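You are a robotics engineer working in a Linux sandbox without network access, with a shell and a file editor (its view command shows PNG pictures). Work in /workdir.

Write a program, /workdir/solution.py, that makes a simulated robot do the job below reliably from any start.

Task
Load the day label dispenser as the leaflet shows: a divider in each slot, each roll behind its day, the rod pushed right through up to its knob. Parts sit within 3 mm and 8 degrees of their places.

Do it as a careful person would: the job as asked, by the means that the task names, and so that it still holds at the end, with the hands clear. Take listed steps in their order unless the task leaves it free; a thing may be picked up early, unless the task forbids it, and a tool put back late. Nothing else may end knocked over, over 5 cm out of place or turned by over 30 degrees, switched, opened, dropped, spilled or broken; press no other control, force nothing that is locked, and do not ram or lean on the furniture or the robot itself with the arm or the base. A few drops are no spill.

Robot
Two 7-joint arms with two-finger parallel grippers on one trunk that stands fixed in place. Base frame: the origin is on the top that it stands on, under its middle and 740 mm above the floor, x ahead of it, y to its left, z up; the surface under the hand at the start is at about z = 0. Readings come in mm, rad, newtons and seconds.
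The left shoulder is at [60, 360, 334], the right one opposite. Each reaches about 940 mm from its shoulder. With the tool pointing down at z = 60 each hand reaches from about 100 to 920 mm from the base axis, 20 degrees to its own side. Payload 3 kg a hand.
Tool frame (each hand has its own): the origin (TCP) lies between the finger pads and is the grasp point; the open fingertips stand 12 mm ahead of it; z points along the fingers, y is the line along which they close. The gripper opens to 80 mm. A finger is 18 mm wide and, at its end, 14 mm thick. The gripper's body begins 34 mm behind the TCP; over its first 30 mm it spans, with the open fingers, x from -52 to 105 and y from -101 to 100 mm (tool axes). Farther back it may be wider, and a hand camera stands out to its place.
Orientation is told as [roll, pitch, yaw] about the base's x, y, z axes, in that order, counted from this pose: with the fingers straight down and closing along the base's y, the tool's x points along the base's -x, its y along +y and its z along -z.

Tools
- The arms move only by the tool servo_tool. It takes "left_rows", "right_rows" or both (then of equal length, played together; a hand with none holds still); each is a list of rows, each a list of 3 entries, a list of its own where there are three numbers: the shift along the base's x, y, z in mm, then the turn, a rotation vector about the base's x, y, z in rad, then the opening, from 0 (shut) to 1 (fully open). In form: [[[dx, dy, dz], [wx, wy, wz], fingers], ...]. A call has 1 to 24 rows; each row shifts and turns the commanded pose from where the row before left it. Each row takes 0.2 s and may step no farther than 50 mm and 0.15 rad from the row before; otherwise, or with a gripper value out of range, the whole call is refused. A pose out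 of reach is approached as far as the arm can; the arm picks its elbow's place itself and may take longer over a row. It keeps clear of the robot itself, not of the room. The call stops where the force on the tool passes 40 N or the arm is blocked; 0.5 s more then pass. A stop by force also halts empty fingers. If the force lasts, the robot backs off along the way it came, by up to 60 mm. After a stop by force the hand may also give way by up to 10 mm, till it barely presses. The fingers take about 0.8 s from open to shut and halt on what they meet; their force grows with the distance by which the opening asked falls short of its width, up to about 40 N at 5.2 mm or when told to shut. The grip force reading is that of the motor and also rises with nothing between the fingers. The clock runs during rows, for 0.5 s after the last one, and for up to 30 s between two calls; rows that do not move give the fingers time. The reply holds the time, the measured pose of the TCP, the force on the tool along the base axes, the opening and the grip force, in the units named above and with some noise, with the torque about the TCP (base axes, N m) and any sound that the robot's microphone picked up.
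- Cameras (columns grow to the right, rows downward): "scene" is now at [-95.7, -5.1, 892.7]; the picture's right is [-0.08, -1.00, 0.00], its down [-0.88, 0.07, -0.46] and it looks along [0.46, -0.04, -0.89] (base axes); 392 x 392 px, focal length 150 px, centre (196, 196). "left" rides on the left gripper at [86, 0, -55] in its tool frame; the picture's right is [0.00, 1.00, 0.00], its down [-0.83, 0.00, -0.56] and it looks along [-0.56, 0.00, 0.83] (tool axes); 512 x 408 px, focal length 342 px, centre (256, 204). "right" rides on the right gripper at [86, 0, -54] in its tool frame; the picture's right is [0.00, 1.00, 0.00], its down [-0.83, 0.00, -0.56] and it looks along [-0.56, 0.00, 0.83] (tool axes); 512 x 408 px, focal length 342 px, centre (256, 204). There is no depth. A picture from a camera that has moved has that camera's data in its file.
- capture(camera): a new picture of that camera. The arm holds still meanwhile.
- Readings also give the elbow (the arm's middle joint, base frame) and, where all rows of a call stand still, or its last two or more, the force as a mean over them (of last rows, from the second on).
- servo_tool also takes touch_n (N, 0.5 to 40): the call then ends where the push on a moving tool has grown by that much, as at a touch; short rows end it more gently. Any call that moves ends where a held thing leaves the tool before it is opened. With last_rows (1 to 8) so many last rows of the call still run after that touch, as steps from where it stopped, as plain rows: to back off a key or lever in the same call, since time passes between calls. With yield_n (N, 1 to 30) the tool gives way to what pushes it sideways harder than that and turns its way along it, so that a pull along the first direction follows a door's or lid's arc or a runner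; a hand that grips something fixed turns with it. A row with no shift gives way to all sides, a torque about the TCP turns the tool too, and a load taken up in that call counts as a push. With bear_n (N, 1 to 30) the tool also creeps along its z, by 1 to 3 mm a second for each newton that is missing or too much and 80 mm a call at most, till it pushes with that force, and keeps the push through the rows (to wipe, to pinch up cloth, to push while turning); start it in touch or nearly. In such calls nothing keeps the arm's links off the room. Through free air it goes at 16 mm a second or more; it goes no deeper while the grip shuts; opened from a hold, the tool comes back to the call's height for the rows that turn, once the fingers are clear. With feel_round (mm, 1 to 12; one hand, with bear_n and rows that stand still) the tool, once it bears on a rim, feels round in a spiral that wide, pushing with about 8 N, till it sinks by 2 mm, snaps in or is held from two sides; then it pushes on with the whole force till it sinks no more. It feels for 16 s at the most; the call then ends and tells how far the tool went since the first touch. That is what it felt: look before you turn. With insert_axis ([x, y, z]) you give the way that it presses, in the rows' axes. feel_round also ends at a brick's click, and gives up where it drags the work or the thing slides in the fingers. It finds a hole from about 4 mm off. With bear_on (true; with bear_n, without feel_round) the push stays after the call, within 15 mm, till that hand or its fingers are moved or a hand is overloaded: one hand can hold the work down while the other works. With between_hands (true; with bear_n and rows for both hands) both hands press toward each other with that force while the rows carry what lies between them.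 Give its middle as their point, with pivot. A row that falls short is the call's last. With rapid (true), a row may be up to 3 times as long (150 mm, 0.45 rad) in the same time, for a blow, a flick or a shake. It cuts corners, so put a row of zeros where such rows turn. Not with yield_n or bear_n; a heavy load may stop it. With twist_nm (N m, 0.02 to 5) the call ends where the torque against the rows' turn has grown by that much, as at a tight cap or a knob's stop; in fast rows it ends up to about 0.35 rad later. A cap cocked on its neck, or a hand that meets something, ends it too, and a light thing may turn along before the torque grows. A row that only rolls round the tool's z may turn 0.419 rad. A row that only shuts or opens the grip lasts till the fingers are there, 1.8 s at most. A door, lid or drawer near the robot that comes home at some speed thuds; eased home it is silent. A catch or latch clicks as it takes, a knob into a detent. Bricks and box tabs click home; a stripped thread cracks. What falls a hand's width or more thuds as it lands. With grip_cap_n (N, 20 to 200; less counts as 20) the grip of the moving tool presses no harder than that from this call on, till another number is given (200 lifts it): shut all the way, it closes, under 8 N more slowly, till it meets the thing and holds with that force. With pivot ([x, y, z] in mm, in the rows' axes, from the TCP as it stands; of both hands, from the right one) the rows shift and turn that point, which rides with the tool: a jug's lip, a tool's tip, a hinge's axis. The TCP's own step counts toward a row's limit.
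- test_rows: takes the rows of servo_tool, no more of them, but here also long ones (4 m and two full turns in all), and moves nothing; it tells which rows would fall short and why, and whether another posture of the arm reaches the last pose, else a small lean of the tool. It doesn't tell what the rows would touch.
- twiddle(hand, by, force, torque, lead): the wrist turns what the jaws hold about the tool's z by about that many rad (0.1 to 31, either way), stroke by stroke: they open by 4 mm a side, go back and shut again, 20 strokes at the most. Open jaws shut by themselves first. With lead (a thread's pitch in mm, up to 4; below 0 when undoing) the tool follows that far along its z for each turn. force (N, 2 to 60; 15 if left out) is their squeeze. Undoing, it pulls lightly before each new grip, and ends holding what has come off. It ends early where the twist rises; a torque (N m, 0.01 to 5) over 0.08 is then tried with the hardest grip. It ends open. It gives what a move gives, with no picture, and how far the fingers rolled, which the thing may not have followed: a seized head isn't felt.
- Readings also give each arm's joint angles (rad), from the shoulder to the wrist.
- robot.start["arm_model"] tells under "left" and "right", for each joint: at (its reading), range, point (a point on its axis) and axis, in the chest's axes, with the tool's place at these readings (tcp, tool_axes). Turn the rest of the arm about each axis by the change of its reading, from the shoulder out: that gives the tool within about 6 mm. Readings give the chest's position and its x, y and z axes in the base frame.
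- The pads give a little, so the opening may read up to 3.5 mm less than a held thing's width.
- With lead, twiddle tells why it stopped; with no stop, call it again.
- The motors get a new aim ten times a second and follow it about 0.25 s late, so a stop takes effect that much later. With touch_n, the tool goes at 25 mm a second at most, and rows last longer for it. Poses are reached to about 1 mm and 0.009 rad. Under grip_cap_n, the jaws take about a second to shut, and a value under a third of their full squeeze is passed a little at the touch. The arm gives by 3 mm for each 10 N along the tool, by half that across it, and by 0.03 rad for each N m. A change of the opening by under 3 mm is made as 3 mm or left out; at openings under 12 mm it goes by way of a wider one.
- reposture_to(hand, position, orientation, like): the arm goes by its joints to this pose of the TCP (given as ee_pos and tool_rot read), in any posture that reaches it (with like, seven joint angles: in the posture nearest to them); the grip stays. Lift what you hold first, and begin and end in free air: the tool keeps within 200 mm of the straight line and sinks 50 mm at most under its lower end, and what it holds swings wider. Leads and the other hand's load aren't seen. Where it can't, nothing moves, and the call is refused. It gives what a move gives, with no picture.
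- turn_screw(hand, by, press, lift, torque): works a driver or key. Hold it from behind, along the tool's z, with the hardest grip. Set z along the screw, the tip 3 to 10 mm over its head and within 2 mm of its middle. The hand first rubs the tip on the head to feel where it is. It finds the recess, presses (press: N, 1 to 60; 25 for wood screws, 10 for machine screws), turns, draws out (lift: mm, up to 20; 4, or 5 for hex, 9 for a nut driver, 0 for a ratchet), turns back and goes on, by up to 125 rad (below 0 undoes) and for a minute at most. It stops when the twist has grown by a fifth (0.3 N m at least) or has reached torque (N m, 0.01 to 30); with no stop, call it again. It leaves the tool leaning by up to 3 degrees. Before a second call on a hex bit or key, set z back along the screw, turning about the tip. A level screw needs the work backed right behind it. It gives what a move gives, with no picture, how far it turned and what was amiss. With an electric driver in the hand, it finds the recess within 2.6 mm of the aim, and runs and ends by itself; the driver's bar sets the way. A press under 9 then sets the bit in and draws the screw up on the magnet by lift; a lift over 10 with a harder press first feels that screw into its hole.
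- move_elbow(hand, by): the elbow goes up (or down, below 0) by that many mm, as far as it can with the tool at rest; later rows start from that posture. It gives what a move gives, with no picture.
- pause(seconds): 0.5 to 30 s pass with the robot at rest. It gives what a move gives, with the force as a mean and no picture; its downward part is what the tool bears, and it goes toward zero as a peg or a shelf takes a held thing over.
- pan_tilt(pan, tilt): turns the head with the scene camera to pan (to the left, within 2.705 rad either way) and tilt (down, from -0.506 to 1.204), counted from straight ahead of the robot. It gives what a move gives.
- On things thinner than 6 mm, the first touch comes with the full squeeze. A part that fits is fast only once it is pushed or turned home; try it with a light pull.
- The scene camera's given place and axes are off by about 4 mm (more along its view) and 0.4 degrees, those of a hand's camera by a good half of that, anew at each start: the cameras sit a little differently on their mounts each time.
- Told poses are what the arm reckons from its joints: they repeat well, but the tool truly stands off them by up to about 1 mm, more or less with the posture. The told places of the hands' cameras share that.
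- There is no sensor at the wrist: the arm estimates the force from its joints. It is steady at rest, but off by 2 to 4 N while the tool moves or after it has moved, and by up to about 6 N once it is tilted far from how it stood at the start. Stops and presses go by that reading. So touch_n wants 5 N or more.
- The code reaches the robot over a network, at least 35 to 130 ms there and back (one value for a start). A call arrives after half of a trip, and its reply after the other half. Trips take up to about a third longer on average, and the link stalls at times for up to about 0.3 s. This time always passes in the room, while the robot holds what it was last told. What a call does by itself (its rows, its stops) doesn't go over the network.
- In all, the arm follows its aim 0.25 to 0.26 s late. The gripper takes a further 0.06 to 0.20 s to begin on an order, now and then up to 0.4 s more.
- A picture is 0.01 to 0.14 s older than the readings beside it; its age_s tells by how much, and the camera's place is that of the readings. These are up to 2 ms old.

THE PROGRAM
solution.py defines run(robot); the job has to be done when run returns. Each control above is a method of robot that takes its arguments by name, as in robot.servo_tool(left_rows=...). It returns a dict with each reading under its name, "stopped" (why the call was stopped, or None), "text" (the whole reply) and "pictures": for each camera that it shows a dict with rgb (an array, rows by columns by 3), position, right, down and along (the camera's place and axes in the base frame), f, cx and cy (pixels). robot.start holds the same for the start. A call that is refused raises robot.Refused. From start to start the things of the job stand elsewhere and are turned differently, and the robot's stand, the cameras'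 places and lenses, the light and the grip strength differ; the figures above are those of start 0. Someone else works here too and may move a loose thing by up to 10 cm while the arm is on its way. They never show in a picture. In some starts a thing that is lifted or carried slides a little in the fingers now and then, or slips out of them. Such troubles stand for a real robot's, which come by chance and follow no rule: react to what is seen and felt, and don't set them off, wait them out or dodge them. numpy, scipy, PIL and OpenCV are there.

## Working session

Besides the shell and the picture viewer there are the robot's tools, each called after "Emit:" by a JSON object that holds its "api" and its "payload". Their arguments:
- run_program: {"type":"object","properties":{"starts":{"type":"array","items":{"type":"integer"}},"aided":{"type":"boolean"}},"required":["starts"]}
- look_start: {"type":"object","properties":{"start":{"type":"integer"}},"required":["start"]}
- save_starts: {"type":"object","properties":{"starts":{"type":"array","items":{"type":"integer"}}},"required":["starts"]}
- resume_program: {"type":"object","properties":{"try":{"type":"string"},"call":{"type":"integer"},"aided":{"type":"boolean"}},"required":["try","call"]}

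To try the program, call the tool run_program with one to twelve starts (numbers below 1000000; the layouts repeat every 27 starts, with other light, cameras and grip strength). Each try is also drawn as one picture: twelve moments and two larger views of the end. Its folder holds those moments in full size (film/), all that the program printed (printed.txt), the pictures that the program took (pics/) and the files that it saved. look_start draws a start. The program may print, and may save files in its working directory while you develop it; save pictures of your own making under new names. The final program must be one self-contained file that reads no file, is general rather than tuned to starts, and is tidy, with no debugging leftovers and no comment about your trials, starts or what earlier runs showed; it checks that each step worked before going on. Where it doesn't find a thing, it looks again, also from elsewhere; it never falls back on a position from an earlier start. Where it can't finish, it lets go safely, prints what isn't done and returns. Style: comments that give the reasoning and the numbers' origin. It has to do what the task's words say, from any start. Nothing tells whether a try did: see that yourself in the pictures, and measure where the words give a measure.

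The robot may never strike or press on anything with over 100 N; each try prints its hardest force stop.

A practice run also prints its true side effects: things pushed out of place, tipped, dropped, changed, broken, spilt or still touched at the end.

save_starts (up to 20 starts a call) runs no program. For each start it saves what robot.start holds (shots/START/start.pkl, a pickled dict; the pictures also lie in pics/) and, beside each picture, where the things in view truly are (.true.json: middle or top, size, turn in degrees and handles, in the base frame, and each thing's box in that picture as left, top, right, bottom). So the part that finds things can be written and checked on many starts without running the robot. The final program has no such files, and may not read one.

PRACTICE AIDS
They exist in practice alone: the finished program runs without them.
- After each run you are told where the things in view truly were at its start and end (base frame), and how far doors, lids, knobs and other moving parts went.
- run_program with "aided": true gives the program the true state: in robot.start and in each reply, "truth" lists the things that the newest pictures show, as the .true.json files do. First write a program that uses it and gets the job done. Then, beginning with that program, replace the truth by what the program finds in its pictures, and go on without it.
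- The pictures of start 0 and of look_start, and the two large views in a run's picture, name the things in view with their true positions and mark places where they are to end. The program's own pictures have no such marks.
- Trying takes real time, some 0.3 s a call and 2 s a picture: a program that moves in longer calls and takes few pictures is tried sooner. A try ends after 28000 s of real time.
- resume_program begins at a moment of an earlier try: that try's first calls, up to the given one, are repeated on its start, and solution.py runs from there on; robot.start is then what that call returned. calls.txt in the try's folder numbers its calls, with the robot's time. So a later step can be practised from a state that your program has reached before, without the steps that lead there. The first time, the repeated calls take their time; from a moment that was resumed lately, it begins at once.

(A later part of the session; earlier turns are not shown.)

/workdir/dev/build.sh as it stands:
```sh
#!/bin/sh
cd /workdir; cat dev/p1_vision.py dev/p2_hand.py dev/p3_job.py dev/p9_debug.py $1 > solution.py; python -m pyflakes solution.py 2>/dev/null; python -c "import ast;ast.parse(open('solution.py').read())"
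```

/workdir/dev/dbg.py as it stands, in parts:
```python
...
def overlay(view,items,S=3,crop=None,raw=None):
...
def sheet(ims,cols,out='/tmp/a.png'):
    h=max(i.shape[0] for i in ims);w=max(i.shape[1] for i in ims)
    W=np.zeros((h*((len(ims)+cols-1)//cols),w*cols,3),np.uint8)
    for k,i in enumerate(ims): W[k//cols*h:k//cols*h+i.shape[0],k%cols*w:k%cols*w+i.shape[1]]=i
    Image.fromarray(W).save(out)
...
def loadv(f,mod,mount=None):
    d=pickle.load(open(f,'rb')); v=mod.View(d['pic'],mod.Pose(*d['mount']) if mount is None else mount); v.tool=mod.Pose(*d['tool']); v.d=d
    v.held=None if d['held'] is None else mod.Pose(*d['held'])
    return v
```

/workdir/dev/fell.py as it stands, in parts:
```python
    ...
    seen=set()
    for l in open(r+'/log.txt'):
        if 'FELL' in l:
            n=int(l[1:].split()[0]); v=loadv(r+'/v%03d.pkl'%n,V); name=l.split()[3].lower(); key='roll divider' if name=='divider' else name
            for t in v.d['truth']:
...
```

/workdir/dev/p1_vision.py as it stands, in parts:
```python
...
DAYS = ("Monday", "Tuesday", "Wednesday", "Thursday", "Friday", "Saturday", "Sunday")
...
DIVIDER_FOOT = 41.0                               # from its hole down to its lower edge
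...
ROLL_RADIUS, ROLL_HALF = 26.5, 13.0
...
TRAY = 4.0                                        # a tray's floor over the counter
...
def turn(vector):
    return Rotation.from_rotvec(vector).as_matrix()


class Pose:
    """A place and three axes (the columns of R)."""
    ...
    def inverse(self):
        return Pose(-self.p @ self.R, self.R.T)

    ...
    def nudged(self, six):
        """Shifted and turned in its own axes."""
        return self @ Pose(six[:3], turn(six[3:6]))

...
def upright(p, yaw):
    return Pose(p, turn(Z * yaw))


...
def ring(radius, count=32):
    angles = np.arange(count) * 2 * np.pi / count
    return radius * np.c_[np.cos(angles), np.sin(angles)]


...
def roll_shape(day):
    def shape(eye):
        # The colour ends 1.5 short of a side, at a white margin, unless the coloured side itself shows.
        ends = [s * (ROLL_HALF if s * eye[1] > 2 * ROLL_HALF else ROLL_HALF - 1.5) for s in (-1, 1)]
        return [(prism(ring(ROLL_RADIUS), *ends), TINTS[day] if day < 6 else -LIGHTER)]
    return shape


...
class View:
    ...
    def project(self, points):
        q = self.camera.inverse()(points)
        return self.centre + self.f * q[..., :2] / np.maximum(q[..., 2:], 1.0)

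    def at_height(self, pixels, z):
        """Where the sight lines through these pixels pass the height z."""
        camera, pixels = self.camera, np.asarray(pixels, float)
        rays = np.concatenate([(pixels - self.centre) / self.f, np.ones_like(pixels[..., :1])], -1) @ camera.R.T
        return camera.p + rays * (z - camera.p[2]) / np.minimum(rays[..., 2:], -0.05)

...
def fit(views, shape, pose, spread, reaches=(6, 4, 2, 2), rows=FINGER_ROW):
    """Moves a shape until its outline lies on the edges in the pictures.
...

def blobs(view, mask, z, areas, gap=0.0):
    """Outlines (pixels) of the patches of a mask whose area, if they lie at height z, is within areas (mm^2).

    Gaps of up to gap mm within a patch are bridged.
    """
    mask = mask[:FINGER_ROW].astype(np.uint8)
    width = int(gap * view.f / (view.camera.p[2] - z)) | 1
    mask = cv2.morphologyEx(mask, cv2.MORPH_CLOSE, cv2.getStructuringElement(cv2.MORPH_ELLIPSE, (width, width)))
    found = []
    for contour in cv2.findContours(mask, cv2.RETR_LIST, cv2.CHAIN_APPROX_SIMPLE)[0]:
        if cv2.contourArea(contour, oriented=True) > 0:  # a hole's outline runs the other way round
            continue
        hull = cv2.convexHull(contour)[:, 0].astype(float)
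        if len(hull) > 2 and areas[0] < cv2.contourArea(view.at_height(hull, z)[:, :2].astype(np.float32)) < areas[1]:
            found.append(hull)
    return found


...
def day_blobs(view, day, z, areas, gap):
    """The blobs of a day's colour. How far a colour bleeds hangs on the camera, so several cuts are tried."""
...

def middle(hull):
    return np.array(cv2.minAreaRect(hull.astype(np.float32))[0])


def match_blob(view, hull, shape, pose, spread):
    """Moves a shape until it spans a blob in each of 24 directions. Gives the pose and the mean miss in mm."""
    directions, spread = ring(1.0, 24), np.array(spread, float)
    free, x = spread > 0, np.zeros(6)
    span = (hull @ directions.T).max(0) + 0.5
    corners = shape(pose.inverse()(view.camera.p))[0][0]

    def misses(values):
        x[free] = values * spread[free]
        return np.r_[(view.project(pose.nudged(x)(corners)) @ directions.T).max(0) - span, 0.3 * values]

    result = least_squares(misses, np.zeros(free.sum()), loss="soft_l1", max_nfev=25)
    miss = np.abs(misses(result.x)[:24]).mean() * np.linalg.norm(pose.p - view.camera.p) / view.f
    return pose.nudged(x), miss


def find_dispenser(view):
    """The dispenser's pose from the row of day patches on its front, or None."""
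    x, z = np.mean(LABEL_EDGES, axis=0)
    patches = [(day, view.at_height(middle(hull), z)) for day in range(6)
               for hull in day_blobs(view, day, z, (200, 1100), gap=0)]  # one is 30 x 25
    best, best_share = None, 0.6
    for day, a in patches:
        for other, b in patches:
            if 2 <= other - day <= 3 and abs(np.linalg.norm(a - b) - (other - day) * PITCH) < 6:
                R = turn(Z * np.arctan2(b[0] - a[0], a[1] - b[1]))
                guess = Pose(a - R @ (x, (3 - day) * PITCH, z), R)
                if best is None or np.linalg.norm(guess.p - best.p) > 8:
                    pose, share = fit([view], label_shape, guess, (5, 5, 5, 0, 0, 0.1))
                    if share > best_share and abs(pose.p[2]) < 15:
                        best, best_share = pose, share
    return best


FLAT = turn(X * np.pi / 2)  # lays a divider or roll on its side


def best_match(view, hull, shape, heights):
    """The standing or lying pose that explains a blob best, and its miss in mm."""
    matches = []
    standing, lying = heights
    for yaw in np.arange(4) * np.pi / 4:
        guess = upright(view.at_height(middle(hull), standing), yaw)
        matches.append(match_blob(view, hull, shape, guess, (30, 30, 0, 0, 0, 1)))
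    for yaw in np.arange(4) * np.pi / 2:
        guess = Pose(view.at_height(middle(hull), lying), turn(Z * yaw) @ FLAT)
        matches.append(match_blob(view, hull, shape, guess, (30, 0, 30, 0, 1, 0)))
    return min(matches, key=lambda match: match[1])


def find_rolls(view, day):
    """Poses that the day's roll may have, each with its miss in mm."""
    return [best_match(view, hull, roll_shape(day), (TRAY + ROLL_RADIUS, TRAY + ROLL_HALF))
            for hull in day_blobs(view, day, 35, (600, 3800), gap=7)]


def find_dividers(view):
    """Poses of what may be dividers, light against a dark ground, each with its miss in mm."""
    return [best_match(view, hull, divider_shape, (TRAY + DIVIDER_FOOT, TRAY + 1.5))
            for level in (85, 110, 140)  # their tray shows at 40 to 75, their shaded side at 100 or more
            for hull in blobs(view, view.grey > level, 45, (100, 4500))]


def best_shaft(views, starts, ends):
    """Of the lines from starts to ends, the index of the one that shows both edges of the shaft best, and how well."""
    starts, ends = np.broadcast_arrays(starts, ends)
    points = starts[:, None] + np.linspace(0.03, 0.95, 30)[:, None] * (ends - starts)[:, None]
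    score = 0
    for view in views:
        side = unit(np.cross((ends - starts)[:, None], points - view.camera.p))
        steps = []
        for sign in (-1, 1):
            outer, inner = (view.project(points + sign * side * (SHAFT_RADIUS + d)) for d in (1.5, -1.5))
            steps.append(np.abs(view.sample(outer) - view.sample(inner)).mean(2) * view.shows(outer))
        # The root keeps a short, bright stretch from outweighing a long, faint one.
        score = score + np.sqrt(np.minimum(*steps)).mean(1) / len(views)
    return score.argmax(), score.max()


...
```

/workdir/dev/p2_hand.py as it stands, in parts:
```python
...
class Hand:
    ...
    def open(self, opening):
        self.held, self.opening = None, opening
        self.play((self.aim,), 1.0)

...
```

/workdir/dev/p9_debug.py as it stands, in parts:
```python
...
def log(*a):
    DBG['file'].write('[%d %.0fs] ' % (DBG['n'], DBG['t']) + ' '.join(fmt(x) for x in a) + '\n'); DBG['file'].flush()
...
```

View /tmp/d.png

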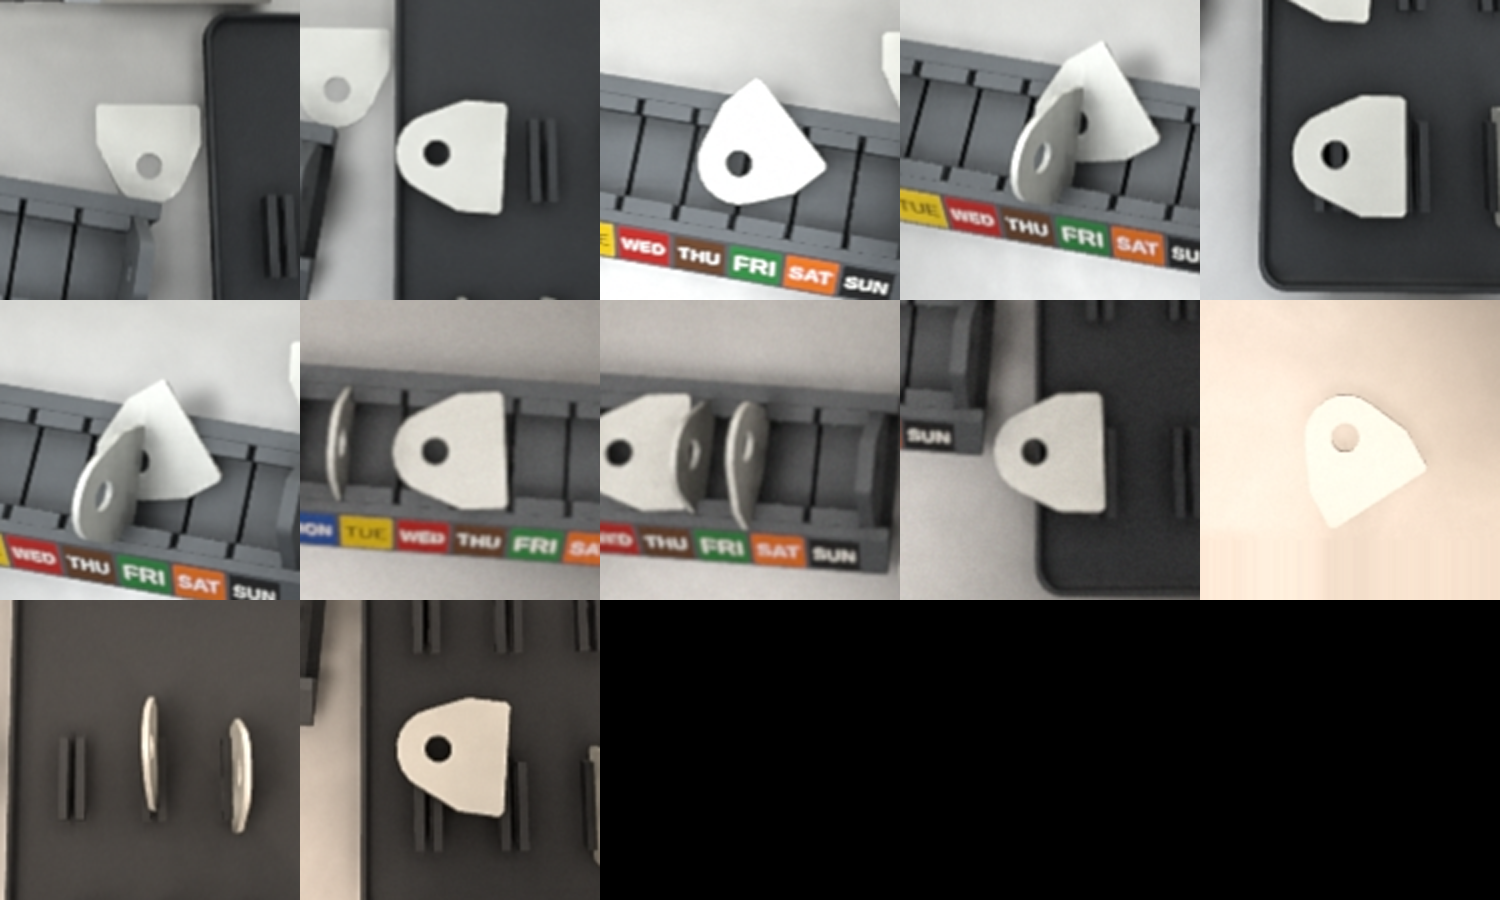

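View /tmp/r.png

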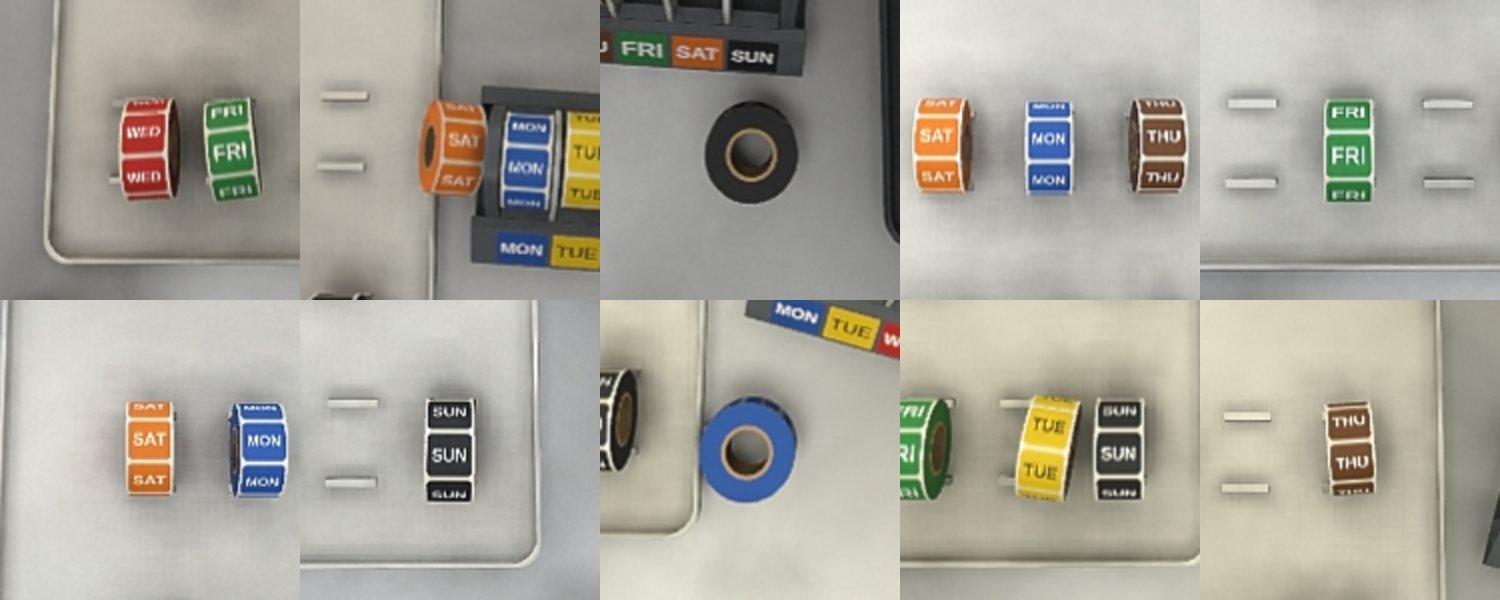

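```bash
cd /workdir/dev; cp p1_vision.py old_p1.py; cp p2_hand.py old_p2.py; cp p3_job.py old_p3.py
python - <<'EOF'
s=open('p1_vision.py').read()
a=s.index('def match_blob('); b=s.index('def find_dispenser')
s=s[:a]+'''def match_blobs(sightings, shape, pose, spread):
    """Moves a shape until it spans its blob in each (view, blob) in 24 directions. Gives the pose and the miss in mm."""
    directions, spread = ring(1.0, 24), np.array(spread, float)
    free, x = spread > 0, np.zeros(6)
    spans = [(view, shape(pose.inverse()(view.camera.p))[0][0], (hull @ directions.T).max(0) + 0.5)
             for view, hull in sightings]

    def misses(values):
        x[free] = values * spread[free]
        now = pose.nudged(x)
        return np.concatenate([(view.project(now(corners)) @ directions.T).max(0) - span
                               for view, corners, span in spans] + [0.3 * values])

    result = least_squares(misses, np.zeros(free.sum()), loss="soft_l1", max_nfev=25, ftol=1e-3)
    view = sightings[0][0]
    miss = np.abs(misses(result.x)[:-free.sum()]).mean() * np.linalg.norm(pose.p - view.camera.p) / view.f
    return pose.nudged(x), miss


'''+s[b:]
a=s.index('FLAT = turn'); b=s.index('def best_shaft')
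s=s[:a]+'''FLAT = turn(X * np.pi / 2)  # lays a divider or roll on its side


class Part:
    """How to find a divider or a roll, standing, lying or leaning."""

    def guesses(self, view, hull):
        """Standing and lying poses for a blob, each with the spread that keeps it so."""
        for yaw in np.arange(4) * np.pi / 4:
            yield upright(view.at_height(middle(hull), TRAY + self.foot), yaw), (30, 30, 0, 0, 0, 1)
        for yaw in self.lying_yaws:
            lying = Pose(view.at_height(middle(hull), TRAY + self.thickness / 2), turn(Z * yaw) @ FLAT)
            yield lying, (30, 0, 30, 0, 1, 0)

    def find(self, view, hulls=None):
        """(miss in mm, pose, blob) for what may be such a part, the likeliest first, and one for each place."""
        found = []
        for hull in self.blobs(view) if hulls is None else hulls:
            pose, miss = min((match_blobs([(view, hull)], self.shape, *guess) for guess in self.guesses(view, hull)),
                             key=lambda match: match[1])
            found.append((miss, pose, hull))
        found.sort(key=lambda match: match[0])
        return [match for k, match in enumerate(found) if match[0] < 4.5
                and all(np.linalg.norm(middle(match[2]) - middle(better[2])) > 10 for better in found[:k])]

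    def measure(self, views, near):
        """The part's pose from two close pictures and the share of its outline that shows; None if it isn't there."""
        sightings = []
        for view in views:
            pixel = view.project(near)
            hulls = [hull for hull in self.blobs(view) if cv2.pointPolygonTest(hull.astype(np.float32), pixel, True) > -25]
            sightings += [(view, hull) for _, _, hull in self.find(view, hulls)[:1]]
        if len(sightings) < len(views):
            return None, 0.0
        free = np.array([1, 1, 1, 0.03, 0.03 * self.spins, 0.03])
        matches = [match_blobs(sightings, self.shape, guess, 20 * free) for guess, _ in self.guesses(*sightings[0])]
        matches.sort(key=lambda match: match[1])
        fits = [fit(views, self.shape, pose, 3 * free, (4, 3, 2, 2)) for pose, _ in matches[:3]]
        return max(fits, key=lambda result: result[1]) + (matches[0][1],)


class Divider(Part):
    name, thickness, foot, spins = "divider", 3.0, DIVIDER_FOOT, 1
    lying_yaws = np.arange(6) * np.pi / 3
    shape = staticmethod(divider_shape)

    def blobs(self, view):
        # Their tray shows at 40 to 75 and their shaded side at 100 or more; on the counter they are only 20 lighter.
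        hulls = []
        for level in range(85, 260, 11):
            for hull in blobs(view, (view.grey > level) & (view.strength < 25), 25, (100, 4800), solid=0.7):
                if all(np.abs(np.subtract(bounds(hull), bounds(other))).max() > 2 for other in hulls):
                    hulls.append(hull)
        return hulls


class Roll(Part):
    thickness, foot, spins = 2 * ROLL_HALF, ROLL_RADIUS, 0
    lying_yaws = (0.0,)

    def __init__(self, day):
        self.day, self.name, self.shape = day, f"{DAYS[day]} roll", roll_shape(day)

    def blobs(self, view):
        return day_blobs(view, self.day, 35, (600, 3800), gap=7)


'''+s[b:]
s=s.replace('def blobs(view, mask, z, areas, gap=0.0):','def blobs(view, mask, z, areas, gap=0.0, solid=0.0):')
s=s.replace('''        if len(hull) > 2 and areas[0]''','''        if cv2.contourArea(contour) < solid * cv2.contourArea(hull.astype(np.float32)):
            continue
        if len(hull) > 2 and areas[0]''')
s=s.replace('''def middle(hull):''','''def bounds(hull):
    return np.r_[hull.min(0), hull.max(0)]


def middle(hull):''')
open('p1_vision.py','w').write(s)
EOF
cat > t13.py <<'EOF'
import sys,glob,time,os,numpy as np
import p1_vision as V
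from dbg import *
np.set_printoptions(suppress=True,precision=1,linewidth=200)
ims=[]
for r in sys.argv[1:]:
    for l in open(r+'/log.txt'):
        if 'FELL' not in l or 'unseen' in l: continue
        n=int(l[1:].split()[0]); name=l.split()[3]
        c=np.array(eval(l[l.index('[',3):l.index(']',l.index('[',3))+1]))
        fs=sorted(glob.glob(r+'/v*.pkl')); i=fs.index(r+'/v%03d.pkl'%n)
        vs=[loadv(f,V) for f in fs[i:i+3]]
        K=V.Divider() if name=='divider' else V.Roll(V.DAYS.index(name))
        t=time.time(); F=K.find(vs[0]); t1=time.time()-t
        print(r[-7:],l.strip()[:110]); print('    survey %.1fs'%t1,[(round(m,1),tuple(p.p.round().astype(int).tolist())) for m,p,h in F])
        g=min([p.p for m,p,h in F],key=lambda p:np.linalg.norm(p-c),default=c)
        t=time.time(); res=K.measure(vs[1:],g); t1=time.time()-t
        if res[0] is None: print('    NONE'); continue
        p=res[0]; cc=p((0,0,-9)) if name=='divider' else p.p
        print('    close %.1fs'%t1,'err',cc-c,'axis',(p.R[:,1]*100).round(),'up',(p.R[:,2]*100).round(),'share %.2f miss %.2f'%res[1:])
        ims+= [overlay(v,[(K.shape,p,280)],2,(300,300)) for v in vs[1:]]
sheet(ims,6)
EOF
python t13.py ../runs/016_start{1,2,4}
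```

```text
_start1 [19 24s] FELL divider 1 [400.0, -219.0, 2.0] D [  82. -123.    2.] 9.00 90 [0.0, 3.0]
    survey 1.0s [(np.float64(0.3), (228, -296, 45)), (np.float64(0.8), (345, -347, 45)), (np.float64(1.0), (228, -347, 45)), (np.float64(1.2), (345, -397, 45)), (np.float64(1.3), (388, -217, 6)), (np.float64(2.5), (424, 16, 45)), (np.float64(2.6), (229, -395, 45))]
    NONE
_start1 [38 45s] FELL divider 2 [350.0, -288.0, 18.0] D [  44. -199.   18.] -89.00 90 [16.0, 19.0]
    survey 1.0s [(np.float64(0.4), (229, -396, 45)), (np.float64(0.4), (229, -345, 45)), (np.float64(0.4), (229, -295, 45)), (np.float64(0.4), (345, -396, 45)), (np.float64(1.1), (350, -279, 6)), (np.float64(1.5), (389, -218, 6)), (np.float64(3.2), (147, -436, 45))]
    close 0.2s err [-1.7 -0.   1.4] axis [   1.   -1. -100.] up [  7. 100.  -1.] share 0.90 miss 0.50
_start1 [57 66s] FELL divider 3 [350.0, -105.0, 28.0] D [ 15. -19.  28.] 171.00 102 [13.0, 42.0]
    survey 0.8s [(np.float64(0.3), (228, -296, 45)), (np.float64(1.1), (388, -218, 6)), (np.float64(1.1), (228, -347, 45)), (np.float64(1.3), (228, -398, 45)), (np.float64(1.9), (349, -283, 6)), (np.float64(2.1), (345, -95, 6))]
    close 0.4s err [-2.   0.   1.2] axis [-28.   4.  96.] up [-58.  79. -20.] share 0.93 miss 0.76
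_start1 [129 139s] FELL divider 5 [331.0, -101.0, 55.0] D [ -7. -18.  55.] -102.00 20 [14.0, 97.0]
    survey 0.6s [(np.float64(0.4), (229, -395, 45)), (np.float64(1.0), (350, -278, 6)), (np.float64(2.0), (389, -218, 6)), (np.float64(2.1), (234, -297, 6)), (np.float64(3.2), (371, -121, 45))]
    NONE
_start1 [133 142s] FELL divider 5 [239.0, -306.0, 18.0] D [ -64. -235.   18.] -83.00 90 [16.0, 19.0]
    survey 0.4s []
    close 0.2s err [-1.6  0.1  0.8] axis [   1.    0. -100.] up [  1. 100.   0.] share 0.92 miss 0.32
_start1 [137 146s] FELL divider 5 [356.0, -110.0, 29.0] D [ 19. -23.  29.] 171.00 102 [12.0, 46.0]
    survey 0.6s [(np.float64(2.3), (236, -299, 6)), (np.float64(2.9), (230, -394, 45))]
    NONE
_start2 [50 63s] FELL divider 3 [313.0, -78.0, 32.0] D [-0. 21. 32.] 96.00 90 [30.0, 33.0]
    survey 0.6s [(np.float64(0.3), (230, -297, 45)), (np.float64(1.3), (312, -68, 6)), (np.float64(1.4), (230, -348, 45))]
    close 0.3s err [-0.1  0.1  1. ] axis [   0.    1. -100.] up [ -3. 100.   1.] share 0.92 miss 0.89
_start2 [147 173s] FELL divider 6 [313.0, -149.0, 47.0] D [  5. -50.  48.] -95.00 26 [4.0, 91.0]
    survey 0.5s [(np.float64(0.3), (241, -253, 6)), (np.float64(0.4), (231, -397, 45)), (np.float64(2.6), (314, -54, 6)), (np.float64(2.9), (306, -139, 45)), (np.float64(3.9), (271, -177, 45))]
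    close 0.2s err [-0.7  0.3  1.3] axis [  -8. -100.    0.] up [43. -3. 90.] share 0.81 miss 0.57
_start2 [151 176s] FELL divider 6 [244.0, -264.0, 15.0] D [ -55. -170.   16.] 90.00 97 [9.0, 20.0]
    survey 0.4s [(np.float64(0.2), (311, -116, 45)), (np.float64(3.4), (307, -153, 45)), (np.float64(3.4), (329, -88, 6)), (np.float64(4.0), (314, -64, 6))]
    NONE
_start4 [19 25s] FELL divider 1 [171.0, -114.0, 2.0] D [-178.  -26.    2.] 17.00 90 [0.0, 3.0]
    survey 0.9s [(np.float64(0.3), (232, -297, 45)), (np.float64(0.9), (348, -349, 45)), (np.float64(1.5), (231, -349, 45)), (np.float64(1.6), (348, -400, 45)), (np.float64(2.2), (231, -399, 45)), (np.float64(2.9), (182, -110, 6))]
    NONE
_start4 [37 46s] FELL divider 2 [361.0, -344.0, 36.0] D [  30. -239.   36.] -90.00 4 [4.0, 68.0]
    survey 0.9s [(np.float64(0.3), (232, -296, 45)), (np.float64(0.3), (232, -346, 45)), (np.float64(0.4), (232, -397, 45)), (np.float64(0.4), (348, -397, 45)), (np.float64(0.6), (361, -345, 45)), (np.float64(2.0), (180, -112, 6)), (np.float64(3.0), (148, -442, 45)), (np.float64(3.9), (412, -469, 45))]
    close 0.3s err [-1.1 -0.3  1.4] axis [   1. -100.    9.] up [  0.   9. 100.] share 0.83 miss 0.69
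_start4 [109 133s] FELL divider 6 [264.0, -309.0, 15.0] D [ -68. -213.   16.] 0.00 92 [2.0, 29.0]
    survey 0.5s [(np.float64(0.4), (232, -397, 45)), (np.float64(1.4), (263, -301, 6)), (np.float64(1.8), (348, -149, 45))]
    close 0.2s err [-1.2 -0.9  1.7] axis [-32.   0. -95.] up [13. 99. -4.] share 0.95 miss 0.49
```

View /tmp/a.png

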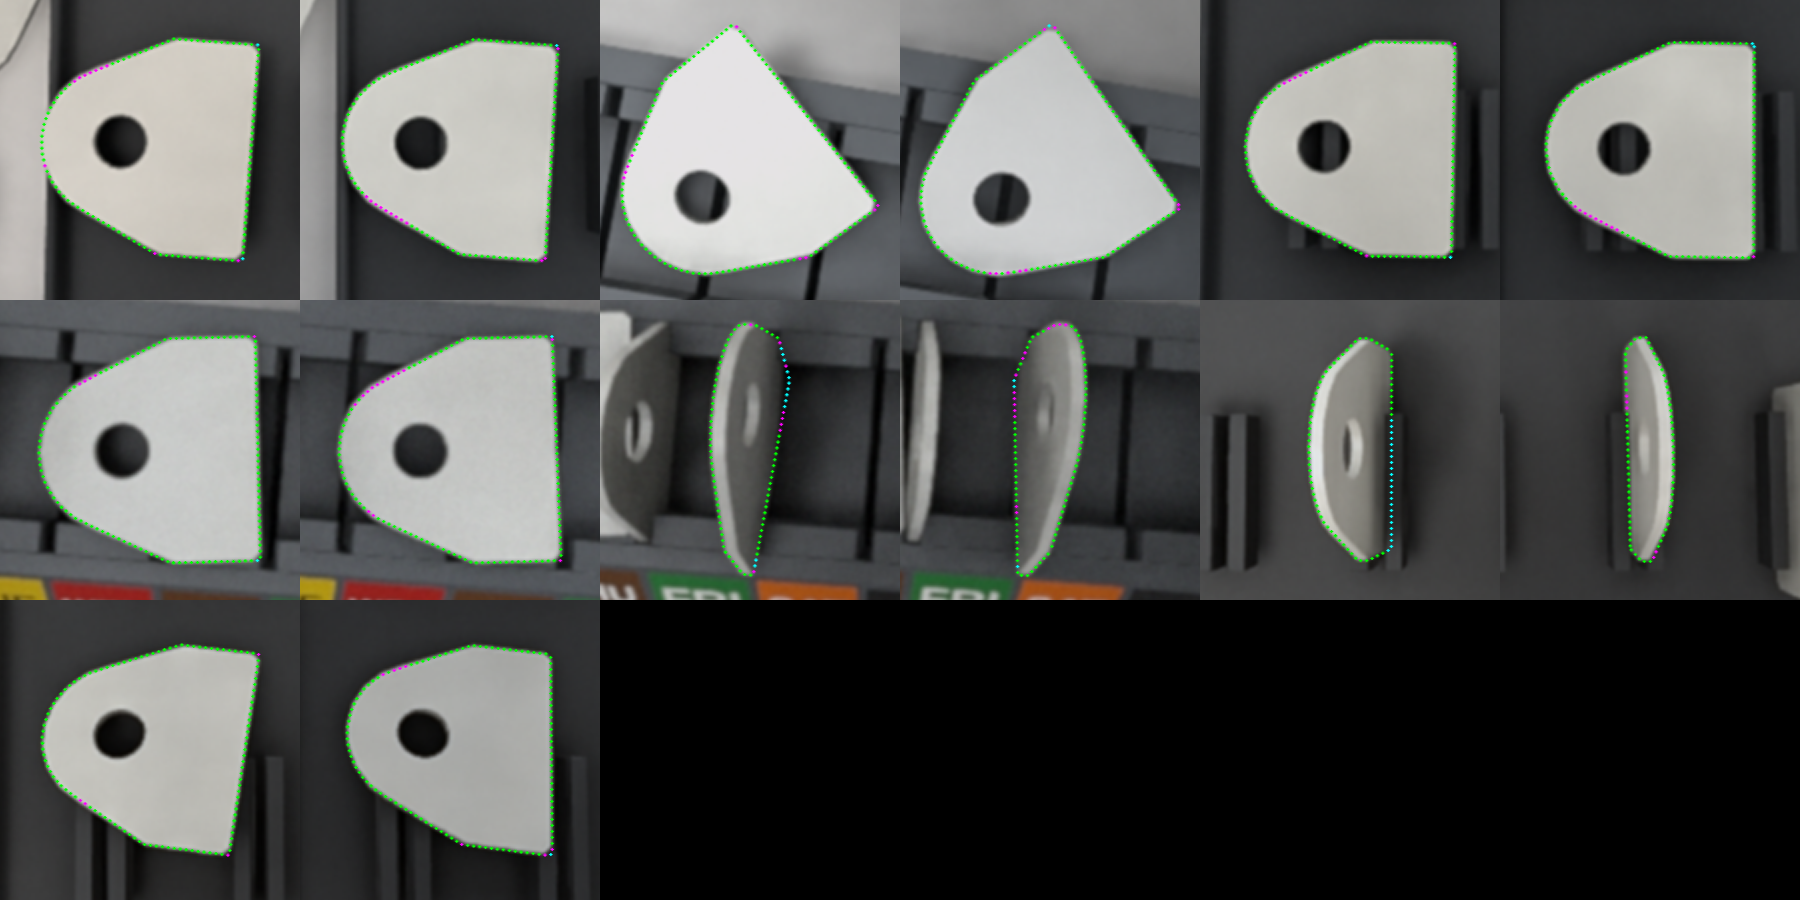

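```bash
cd /workdir/dev; python - <<'EOF'
s=open('p1_vision.py').read()
a=s.index('''        # Their tray shows at 40'''); b=s.index('class Roll(Part)')
s=s[:a]+'''        # Their tray shows at 40 to 75 and their shaded side at 100 or more. On the counter they are
        # only some 20 lighter, so there a divider is sought as a smooth patch with an edge all round.
        masks = [view.grey > level for level in (85, 110, 140, 185)]
        smooth = cv2.GaussianBlur(view.grey, (0, 0), 1.0)
        slope = np.hypot(*np.gradient(smooth))
        for level in (1.0, 1.5, 2.5, 4.0):
            count, patches = cv2.connectedComponents(cv2.erode(((slope < level) & (smooth > 100)).astype(np.uint8), None))
            masks += [cv2.dilate((patches == k).astype(np.uint8), cv2.getStructuringElement(cv2.MORPH_ELLIPSE, (7, 7)))
                      for k in 1 + np.flatnonzero(np.bincount(patches.ravel())[1:] > 400)]
        return [hull for mask in masks for hull in blobs(view, mask, 25, (100, 4800), solid=0.7)]


'''+s[b:]
open('p1_vision.py','w').write(s)
EOF
sed -i 's/(round(m,1),/(round(float(m),1),/' t13.py
python t13.py ../runs/016_start{1,2,4}
```

```text
_start1 [19 24s] FELL divider 1 [400.0, -219.0, 2.0] D [  82. -123.    2.] 9.00 90 [0.0, 3.0]
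    survey 1.1s [(0.3, (228, -296, 45)), (0.8, (345, -347, 45)), (1.0, (228, -347, 45)), (1.2, (345, -397, 45)), (2.0, (387, -217, 6)), (2.6, (229, -395, 45))]
    close 0.4s err [-0.9  0.8  0.9] axis [  -3.   -1. -100.] up [-100.    1.    3.] share 0.94 miss 1.00
_start1 [38 45s] FELL divider 2 [350.0, -288.0, 18.0] D [  44. -199.   18.] -89.00 90 [16.0, 19.0]
    survey 1.2s [(0.2, (350, -279, 6)), (0.3, (229, -295, 45)), (0.4, (229, -396, 45)), (0.4, (229, -345, 45)), (0.4, (345, -396, 45)), (2.3, (388, -218, 6)), (3.2, (147, -436, 45)), (4.3, (419, -546, 45))]
    close 0.5s err [-1.7 -0.   1.4] axis [ -0.   0. 100.] up [  7. 100.  -0.] share 0.90 miss 0.60
_start1 [57 66s] FELL divider 3 [350.0, -105.0, 28.0] D [ 15. -19.  28.] 171.00 102 [13.0, 42.0]
    survey 1.3s [(0.3, (228, -296, 45)), (0.5, (345, -95, 6)), (0.7, (349, -283, 6)), (1.1, (228, -347, 45)), (1.3, (228, -398, 45)), (1.8, (387, -218, 6)), (2.8, (424, 10, 45))]
    close 0.5s err [-2.   0.   1.2] axis [-28.   4.  96.] up [-58.  79. -20.] share 0.93 miss 1.01
_start1 [129 139s] FELL divider 5 [331.0, -101.0, 55.0] D [ -7. -18.  55.] -102.00 20 [14.0, 97.0]
    survey 1.0s [(0.4, (350, -278, 6)), (0.4, (229, -395, 45)), (0.5, (234, -297, 6)), (1.7, (387, -218, 6)), (2.1, (365, -121, 45)), (4.1, (146, -329, 45))]
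    close 0.4s err [-1.4  0.6  1.2] axis [20. 98.  2.] up [-34.   5.  94.] share 0.92 miss 1.16
_start1 [133 142s] FELL divider 5 [239.0, -306.0, 18.0] D [ -64. -235.   18.] -83.00 90 [16.0, 19.0]
    survey 0.8s [(1.6, (332, -108, 45))]
    NONE
_start1 [137 146s] FELL divider 5 [356.0, -110.0, 29.0] D [ 19. -23.  29.] 171.00 102 [12.0, 46.0]
    survey 0.8s [(0.8, (238, -299, 6)), (2.9, (230, -394, 45))]
    NONE
_start2 [50 63s] FELL divider 3 [313.0, -78.0, 32.0] D [-0. 21. 32.] 96.00 90 [30.0, 33.0]
    survey 0.8s [(0.3, (230, -297, 45)), (0.4, (313, -67, 6)), (1.4, (230, -348, 45))]
    close 0.6s err [-0.1  0.1  1. ] axis [   0.    1. -100.] up [ -3. 100.   1.] share 0.92 miss 0.71
_start2 [147 173s] FELL divider 6 [313.0, -149.0, 47.0] D [  5. -50.  48.] -95.00 26 [4.0, 91.0]
    survey 0.8s [(0.4, (231, -397, 45)), (0.7, (313, -55, 6)), (0.9, (241, -253, 6)), (2.9, (433, -549, 45))]
    close 0.6s err [  1.5  73.2 -12.3] axis [20. 16. 97.] up [  2.  99. -17.] share 0.63 miss 1.72
_start2 [151 176s] FELL divider 6 [244.0, -264.0, 15.0] D [ -55. -170.   16.] 90.00 97 [9.0, 20.0]
    survey 0.6s [(0.6, (311, -116, 45)), (1.9, (316, -63, 6)), (3.4, (307, -153, 45))]
    NONE
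_start4 [19 25s] FELL divider 1 [171.0, -114.0, 2.0] D [-178.  -26.    2.] 17.00 90 [0.0, 3.0]
    survey 0.9s [(0.3, (232, -297, 45)), (0.9, (348, -349, 45)), (1.5, (231, -349, 45)), (1.6, (348, -400, 45)), (2.0, (180, -110, 6)), (2.2, (231, -399, 45))]
    close 0.3s err [-0.5 -0.9  0.5] axis [ -3.   0. 100.] up [86. 51.  3.] share 0.96 miss 0.54
_start4 [37 46s] FELL divider 2 [361.0, -344.0, 36.0] D [  30. -239.   36.] -90.00 4 [4.0, 68.0]
    survey 0.8s [(0.3, (232, -296, 45)), (0.3, (232, -346, 45)), (0.4, (232, -397, 45)), (0.4, (348, -397, 45)), (0.6, (362, -345, 45)), (2.0, (180, -111, 6)), (3.9, (412, -469, 45)), (4.0, (151, -321, 45))]
    close 0.3s err [-1.1 -0.3  1.4] axis [ -1. 100.  -9.] up [  0.   9. 100.] share 0.83 miss 0.53
_start4 [109 133s] FELL divider 6 [264.0, -309.0, 15.0] D [ -68. -213.   16.] 0.00 92 [2.0, 29.0]
    survey 0.8s [(0.4, (232, -397, 45)), (0.6, (263, -301, 6)), (2.5, (180, -110, 6)), (3.7, (147, -323, 45))]
    close 0.6s err [-1.2 -0.9  1.7] axis [32. -1. 95.] up [13. 99. -4.] share 0.95 miss 0.53
```

```bash
cd /workdir/dev; python - <<'EOF'
s=open('t13.py').read()
s=s.replace("        t=time.time(); res=K.measure","        if np.linalg.norm(g-c)>25: g=c+(5,-5,5); print('    (not in survey)')\n        t=time.time(); res=K.measure")
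open('t13.py','w').write(s)
EOF
python t13.py ../runs/016_start{1,2} | grep -A3 -E "133 |137 |147 |151 " | grep -v survey\ ; python t13.py ../runs/016_start{5,0,8}
```

```text
_start1 [133 142s] FELL divider 5 [239.0, -306.0, 18.0] D [ -64. -235.   18.] -83.00 90 [16.0, 19.0]
    (not in survey)
    close 0.7s err [-1.6  0.1  0.8] axis [ -1.   0. 100.] up [  1. 100.  -0.] share 0.92 miss 0.67
_start1 [137 146s] FELL divider 5 [356.0, -110.0, 29.0] D [ 19. -23.  29.] 171.00 102 [12.0, 46.0]
    (not in survey)
    close 0.4s err [-19.5  -3.1  -0.1] axis [-22. -73.  65.] up [74. 30. 60.] share 0.16 miss 9.38
--
_start2 [147 173s] FELL divider 6 [313.0, -149.0, 47.0] D [  5. -50.  48.] -95.00 26 [4.0, 91.0]
    (not in survey)
    close 0.2s err [-0.7  0.3  1.3] axis [  -8. -100.    0.] up [43. -3. 90.] share 0.81 miss 0.57
_start2 [151 176s] FELL divider 6 [244.0, -264.0, 15.0] D [ -55. -170.   16.] 90.00 97 [9.0, 20.0]
    (not in survey)
    close 0.5s err [-0.4  0.8  0.7] axis [-1. 12. 99.] up [ -2.  99. -12.] share 0.94 miss 0.59
_start5 [138 170s] FELL Monday roll [336.0, 19.0, 45.0] D [ -1. 100.  45.] -94.00 18 [11.0, 78.0]
    survey 0.1s [(0.4, (337, 19, 30))]
    close 0.2s err [-0.6 -0.8  0.6] axis [  6. 100.  -1.] up [ -0.   1. 100.] share 0.43 miss 2.28
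_start5 [160 193s] FELL Tuesday roll [336.0, -15.0, 45.0] D [ 2. 65. 45.] -94.00 0 [18.0, 72.0]
    survey 0.0s [(0.4, (338, -14, 30))]
    close 0.2s err [ 0.9 -0.5  2. ] axis [  7. 100.   0.] up [  0.  -1. 100.] share 0.64 miss 0.92
_start5 [179 214s] FELL Wednesday roll [231.0, 289.0, 31.0] D [-122.  363.   31.] -87.00 27 [-5.0, 67.0]
    survey 0.1s [(0.6, (232, 290, 30))]
    close 0.2s err [ 1.4 -0.6  1.7] axis [ -6. 100.  -0.] up [  0.   0. 100.] share 0.91 miss 0.34
_start5 [201 237s] FELL Thursday roll [329.0, -79.0, 45.0] D [-2.  1. 45.] -92.00 0 [18.0, 71.0]
    survey 0.0s [(0.8, (331, -80, 30))]
    close 0.2s err [ 0.8 -0.4  1.5] axis [  -4. -100.    0.] up [ -0.   0. 100.] share 0.61 miss 2.22
_start5 [230 268s] FELL Saturday roll [343.0, 64.0, 36.0] D [  4. 145.  36.] -92.00 22 [6.0, 66.0]
    survey 0.0s [(1.1, (345, 65, 30))]
    close 0.2s err [ 1.4 -0.9  2.1] axis [ 3. 92. 38.] up [ 15. -38.  91.] share 0.91 miss 0.19
_start5 [249 289s] FELL Sunday roll [218.0, -175.0, 13.0] D [-107. -101.   13.] 128.00 90 [0.0, 26.0]
    survey 0.1s [(0.4, (219, -176, 17)), (0.8, (326, -146, 30)), (1.6, (326, -180, 30)), (2.7, (329, -112, 30))]
    close 0.2s err [ 0.5 -0.6  3.4] axis [   1.    8. -100.] up [-65.  76.   6.] share 0.88 miss 0.40
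_start0 [137 184s] FELL Monday roll [349.0, 200.0, 31.0] D [-23. 282.  31.] -89.00 0 [4.0, 58.0]
    survey 0.1s [(0.4, (351, 200, 30))]
    close 0.2s err [1.1 0.2 1.8] axis [ -1. 100.   0.] up [ -0.  -0. 100.] share 0.96 miss 0.41
_start0 [159 209s] FELL Tuesday roll [383.0, -14.0, 45.0] D [ 1. 66. 46.] -88.00 0 [18.0, 72.0]
    survey 0.0s [(0.5, (387, -13, 30))]
    close 0.2s err [1.3 0.7 2.2] axis [   3. -100.    0.] up [ -1.  -0. 100.] share 0.64 miss 1.06
_start0 [178 235s] FELL Wednesday roll [383.0, -47.0, 45.0] D [ 0. 33. 46.] -90.00 4 [16.0, 74.0]
    survey 0.1s [(0.7, (388, -47, 30))]
    close 0.2s err [1.9 0.5 1.4] axis [  1. 100.   0.] up [  0.  -0. 100.] share 0.63 miss 1.52
_start0 [200 260s] FELL Thursday roll [385.0, -80.0, 45.0] D [ 2. -1. 46.] -91.00 2 [17.0, 73.0]
    survey 0.0s [(0.5, (389, -80, 30))]
    close 0.1s err [0.7 0.7 2.2] axis [  1. 100.   0.] up [ -0.  -0. 100.] share 0.60 miss 1.52
_start0 [218 281s] FELL Friday roll [226.0, 245.0, 31.0] D [-147.  329.   32.] -89.00 0 [4.0, 58.0]
    survey 0.0s [(0.2, (226, 245, 30))]
    close 0.2s err [0.9 0.6 1.4] axis [   1. -100.    0.] up [  1.   0. 100.] share 0.94 miss 0.24
_start0 [236 301s] FELL Saturday roll [349.0, 263.0, 31.0] D [-24. 343.  32.] -89.00 0 [4.0, 58.0]
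    survey 0.1s [(0.4, (350, 264, 30))]
    close 0.2s err [1.2 0.1 1.6] axis [   1. -100.    0.] up [ -1.   0. 100.] share 0.96 miss 0.49
_start0 [254 322s] FELL Sunday roll [226.0, 129.0, 31.0] D [-151.  213.   32.] -90.00 0 [4.0, 58.0]
    survey 0.1s [(0.4, (226, 129, 30)), (3.7, (380, 18, 30))]
    close 0.2s err [1.3 0.3 1.3] axis [  -0. -100.    0.] up [  1.   0. 100.] share 0.95 miss 0.33
_start8 [137 170s] FELL Monday roll [213.0, 46.0, 13.0] D [-131.  105.   13.] -59.00 90 [0.0, 26.0]
    survey 0.0s [(0.6, (214, 46, 17))]
    close 0.2s err [1.5 0.4 2.3] axis [  -2.    4. -100.] up [-67.  74.   5.] share 0.87 miss 0.33
_start8 [156 191s] FELL Tuesday roll [232.0, 168.0, 31.0] D [-145.  227.   31.] -99.00 21 [-3.0, 66.0]
    survey 0.1s [(0.5, (234, 169, 30))]
    close 0.2s err [ 1.5 -0.1  1.5] axis [-15. -99.   0.] up [ -1.   0. 100.] share 0.80 miss 0.68
_start8 [191 230s] FELL Thursday roll [357.0, 134.0, 31.0] D [-18. 227.  32.] -86.00 29 [-5.0, 67.0]
    survey 0.0s [(0.3, (358, 134, 30))]
    close 0.2s err [ 0.8 -0.1  1.5] axis [ -8. 100.  -0.] up [ -0.   0. 100.] share 0.90 miss 0.25
_start8 [230 274s] FELL Saturday roll [297.0, -155.0, 45.0] D [ -0. -68.  46.] -105.00 0 [18.0, 72.0]
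    survey 0.0s [(0.7, (298, -154, 30))]
    close 0.2s err [1.3 0.6 1.7] axis [26. 97. -0.] up [  0.   0. 100.] share 0.66 miss 1.04
```

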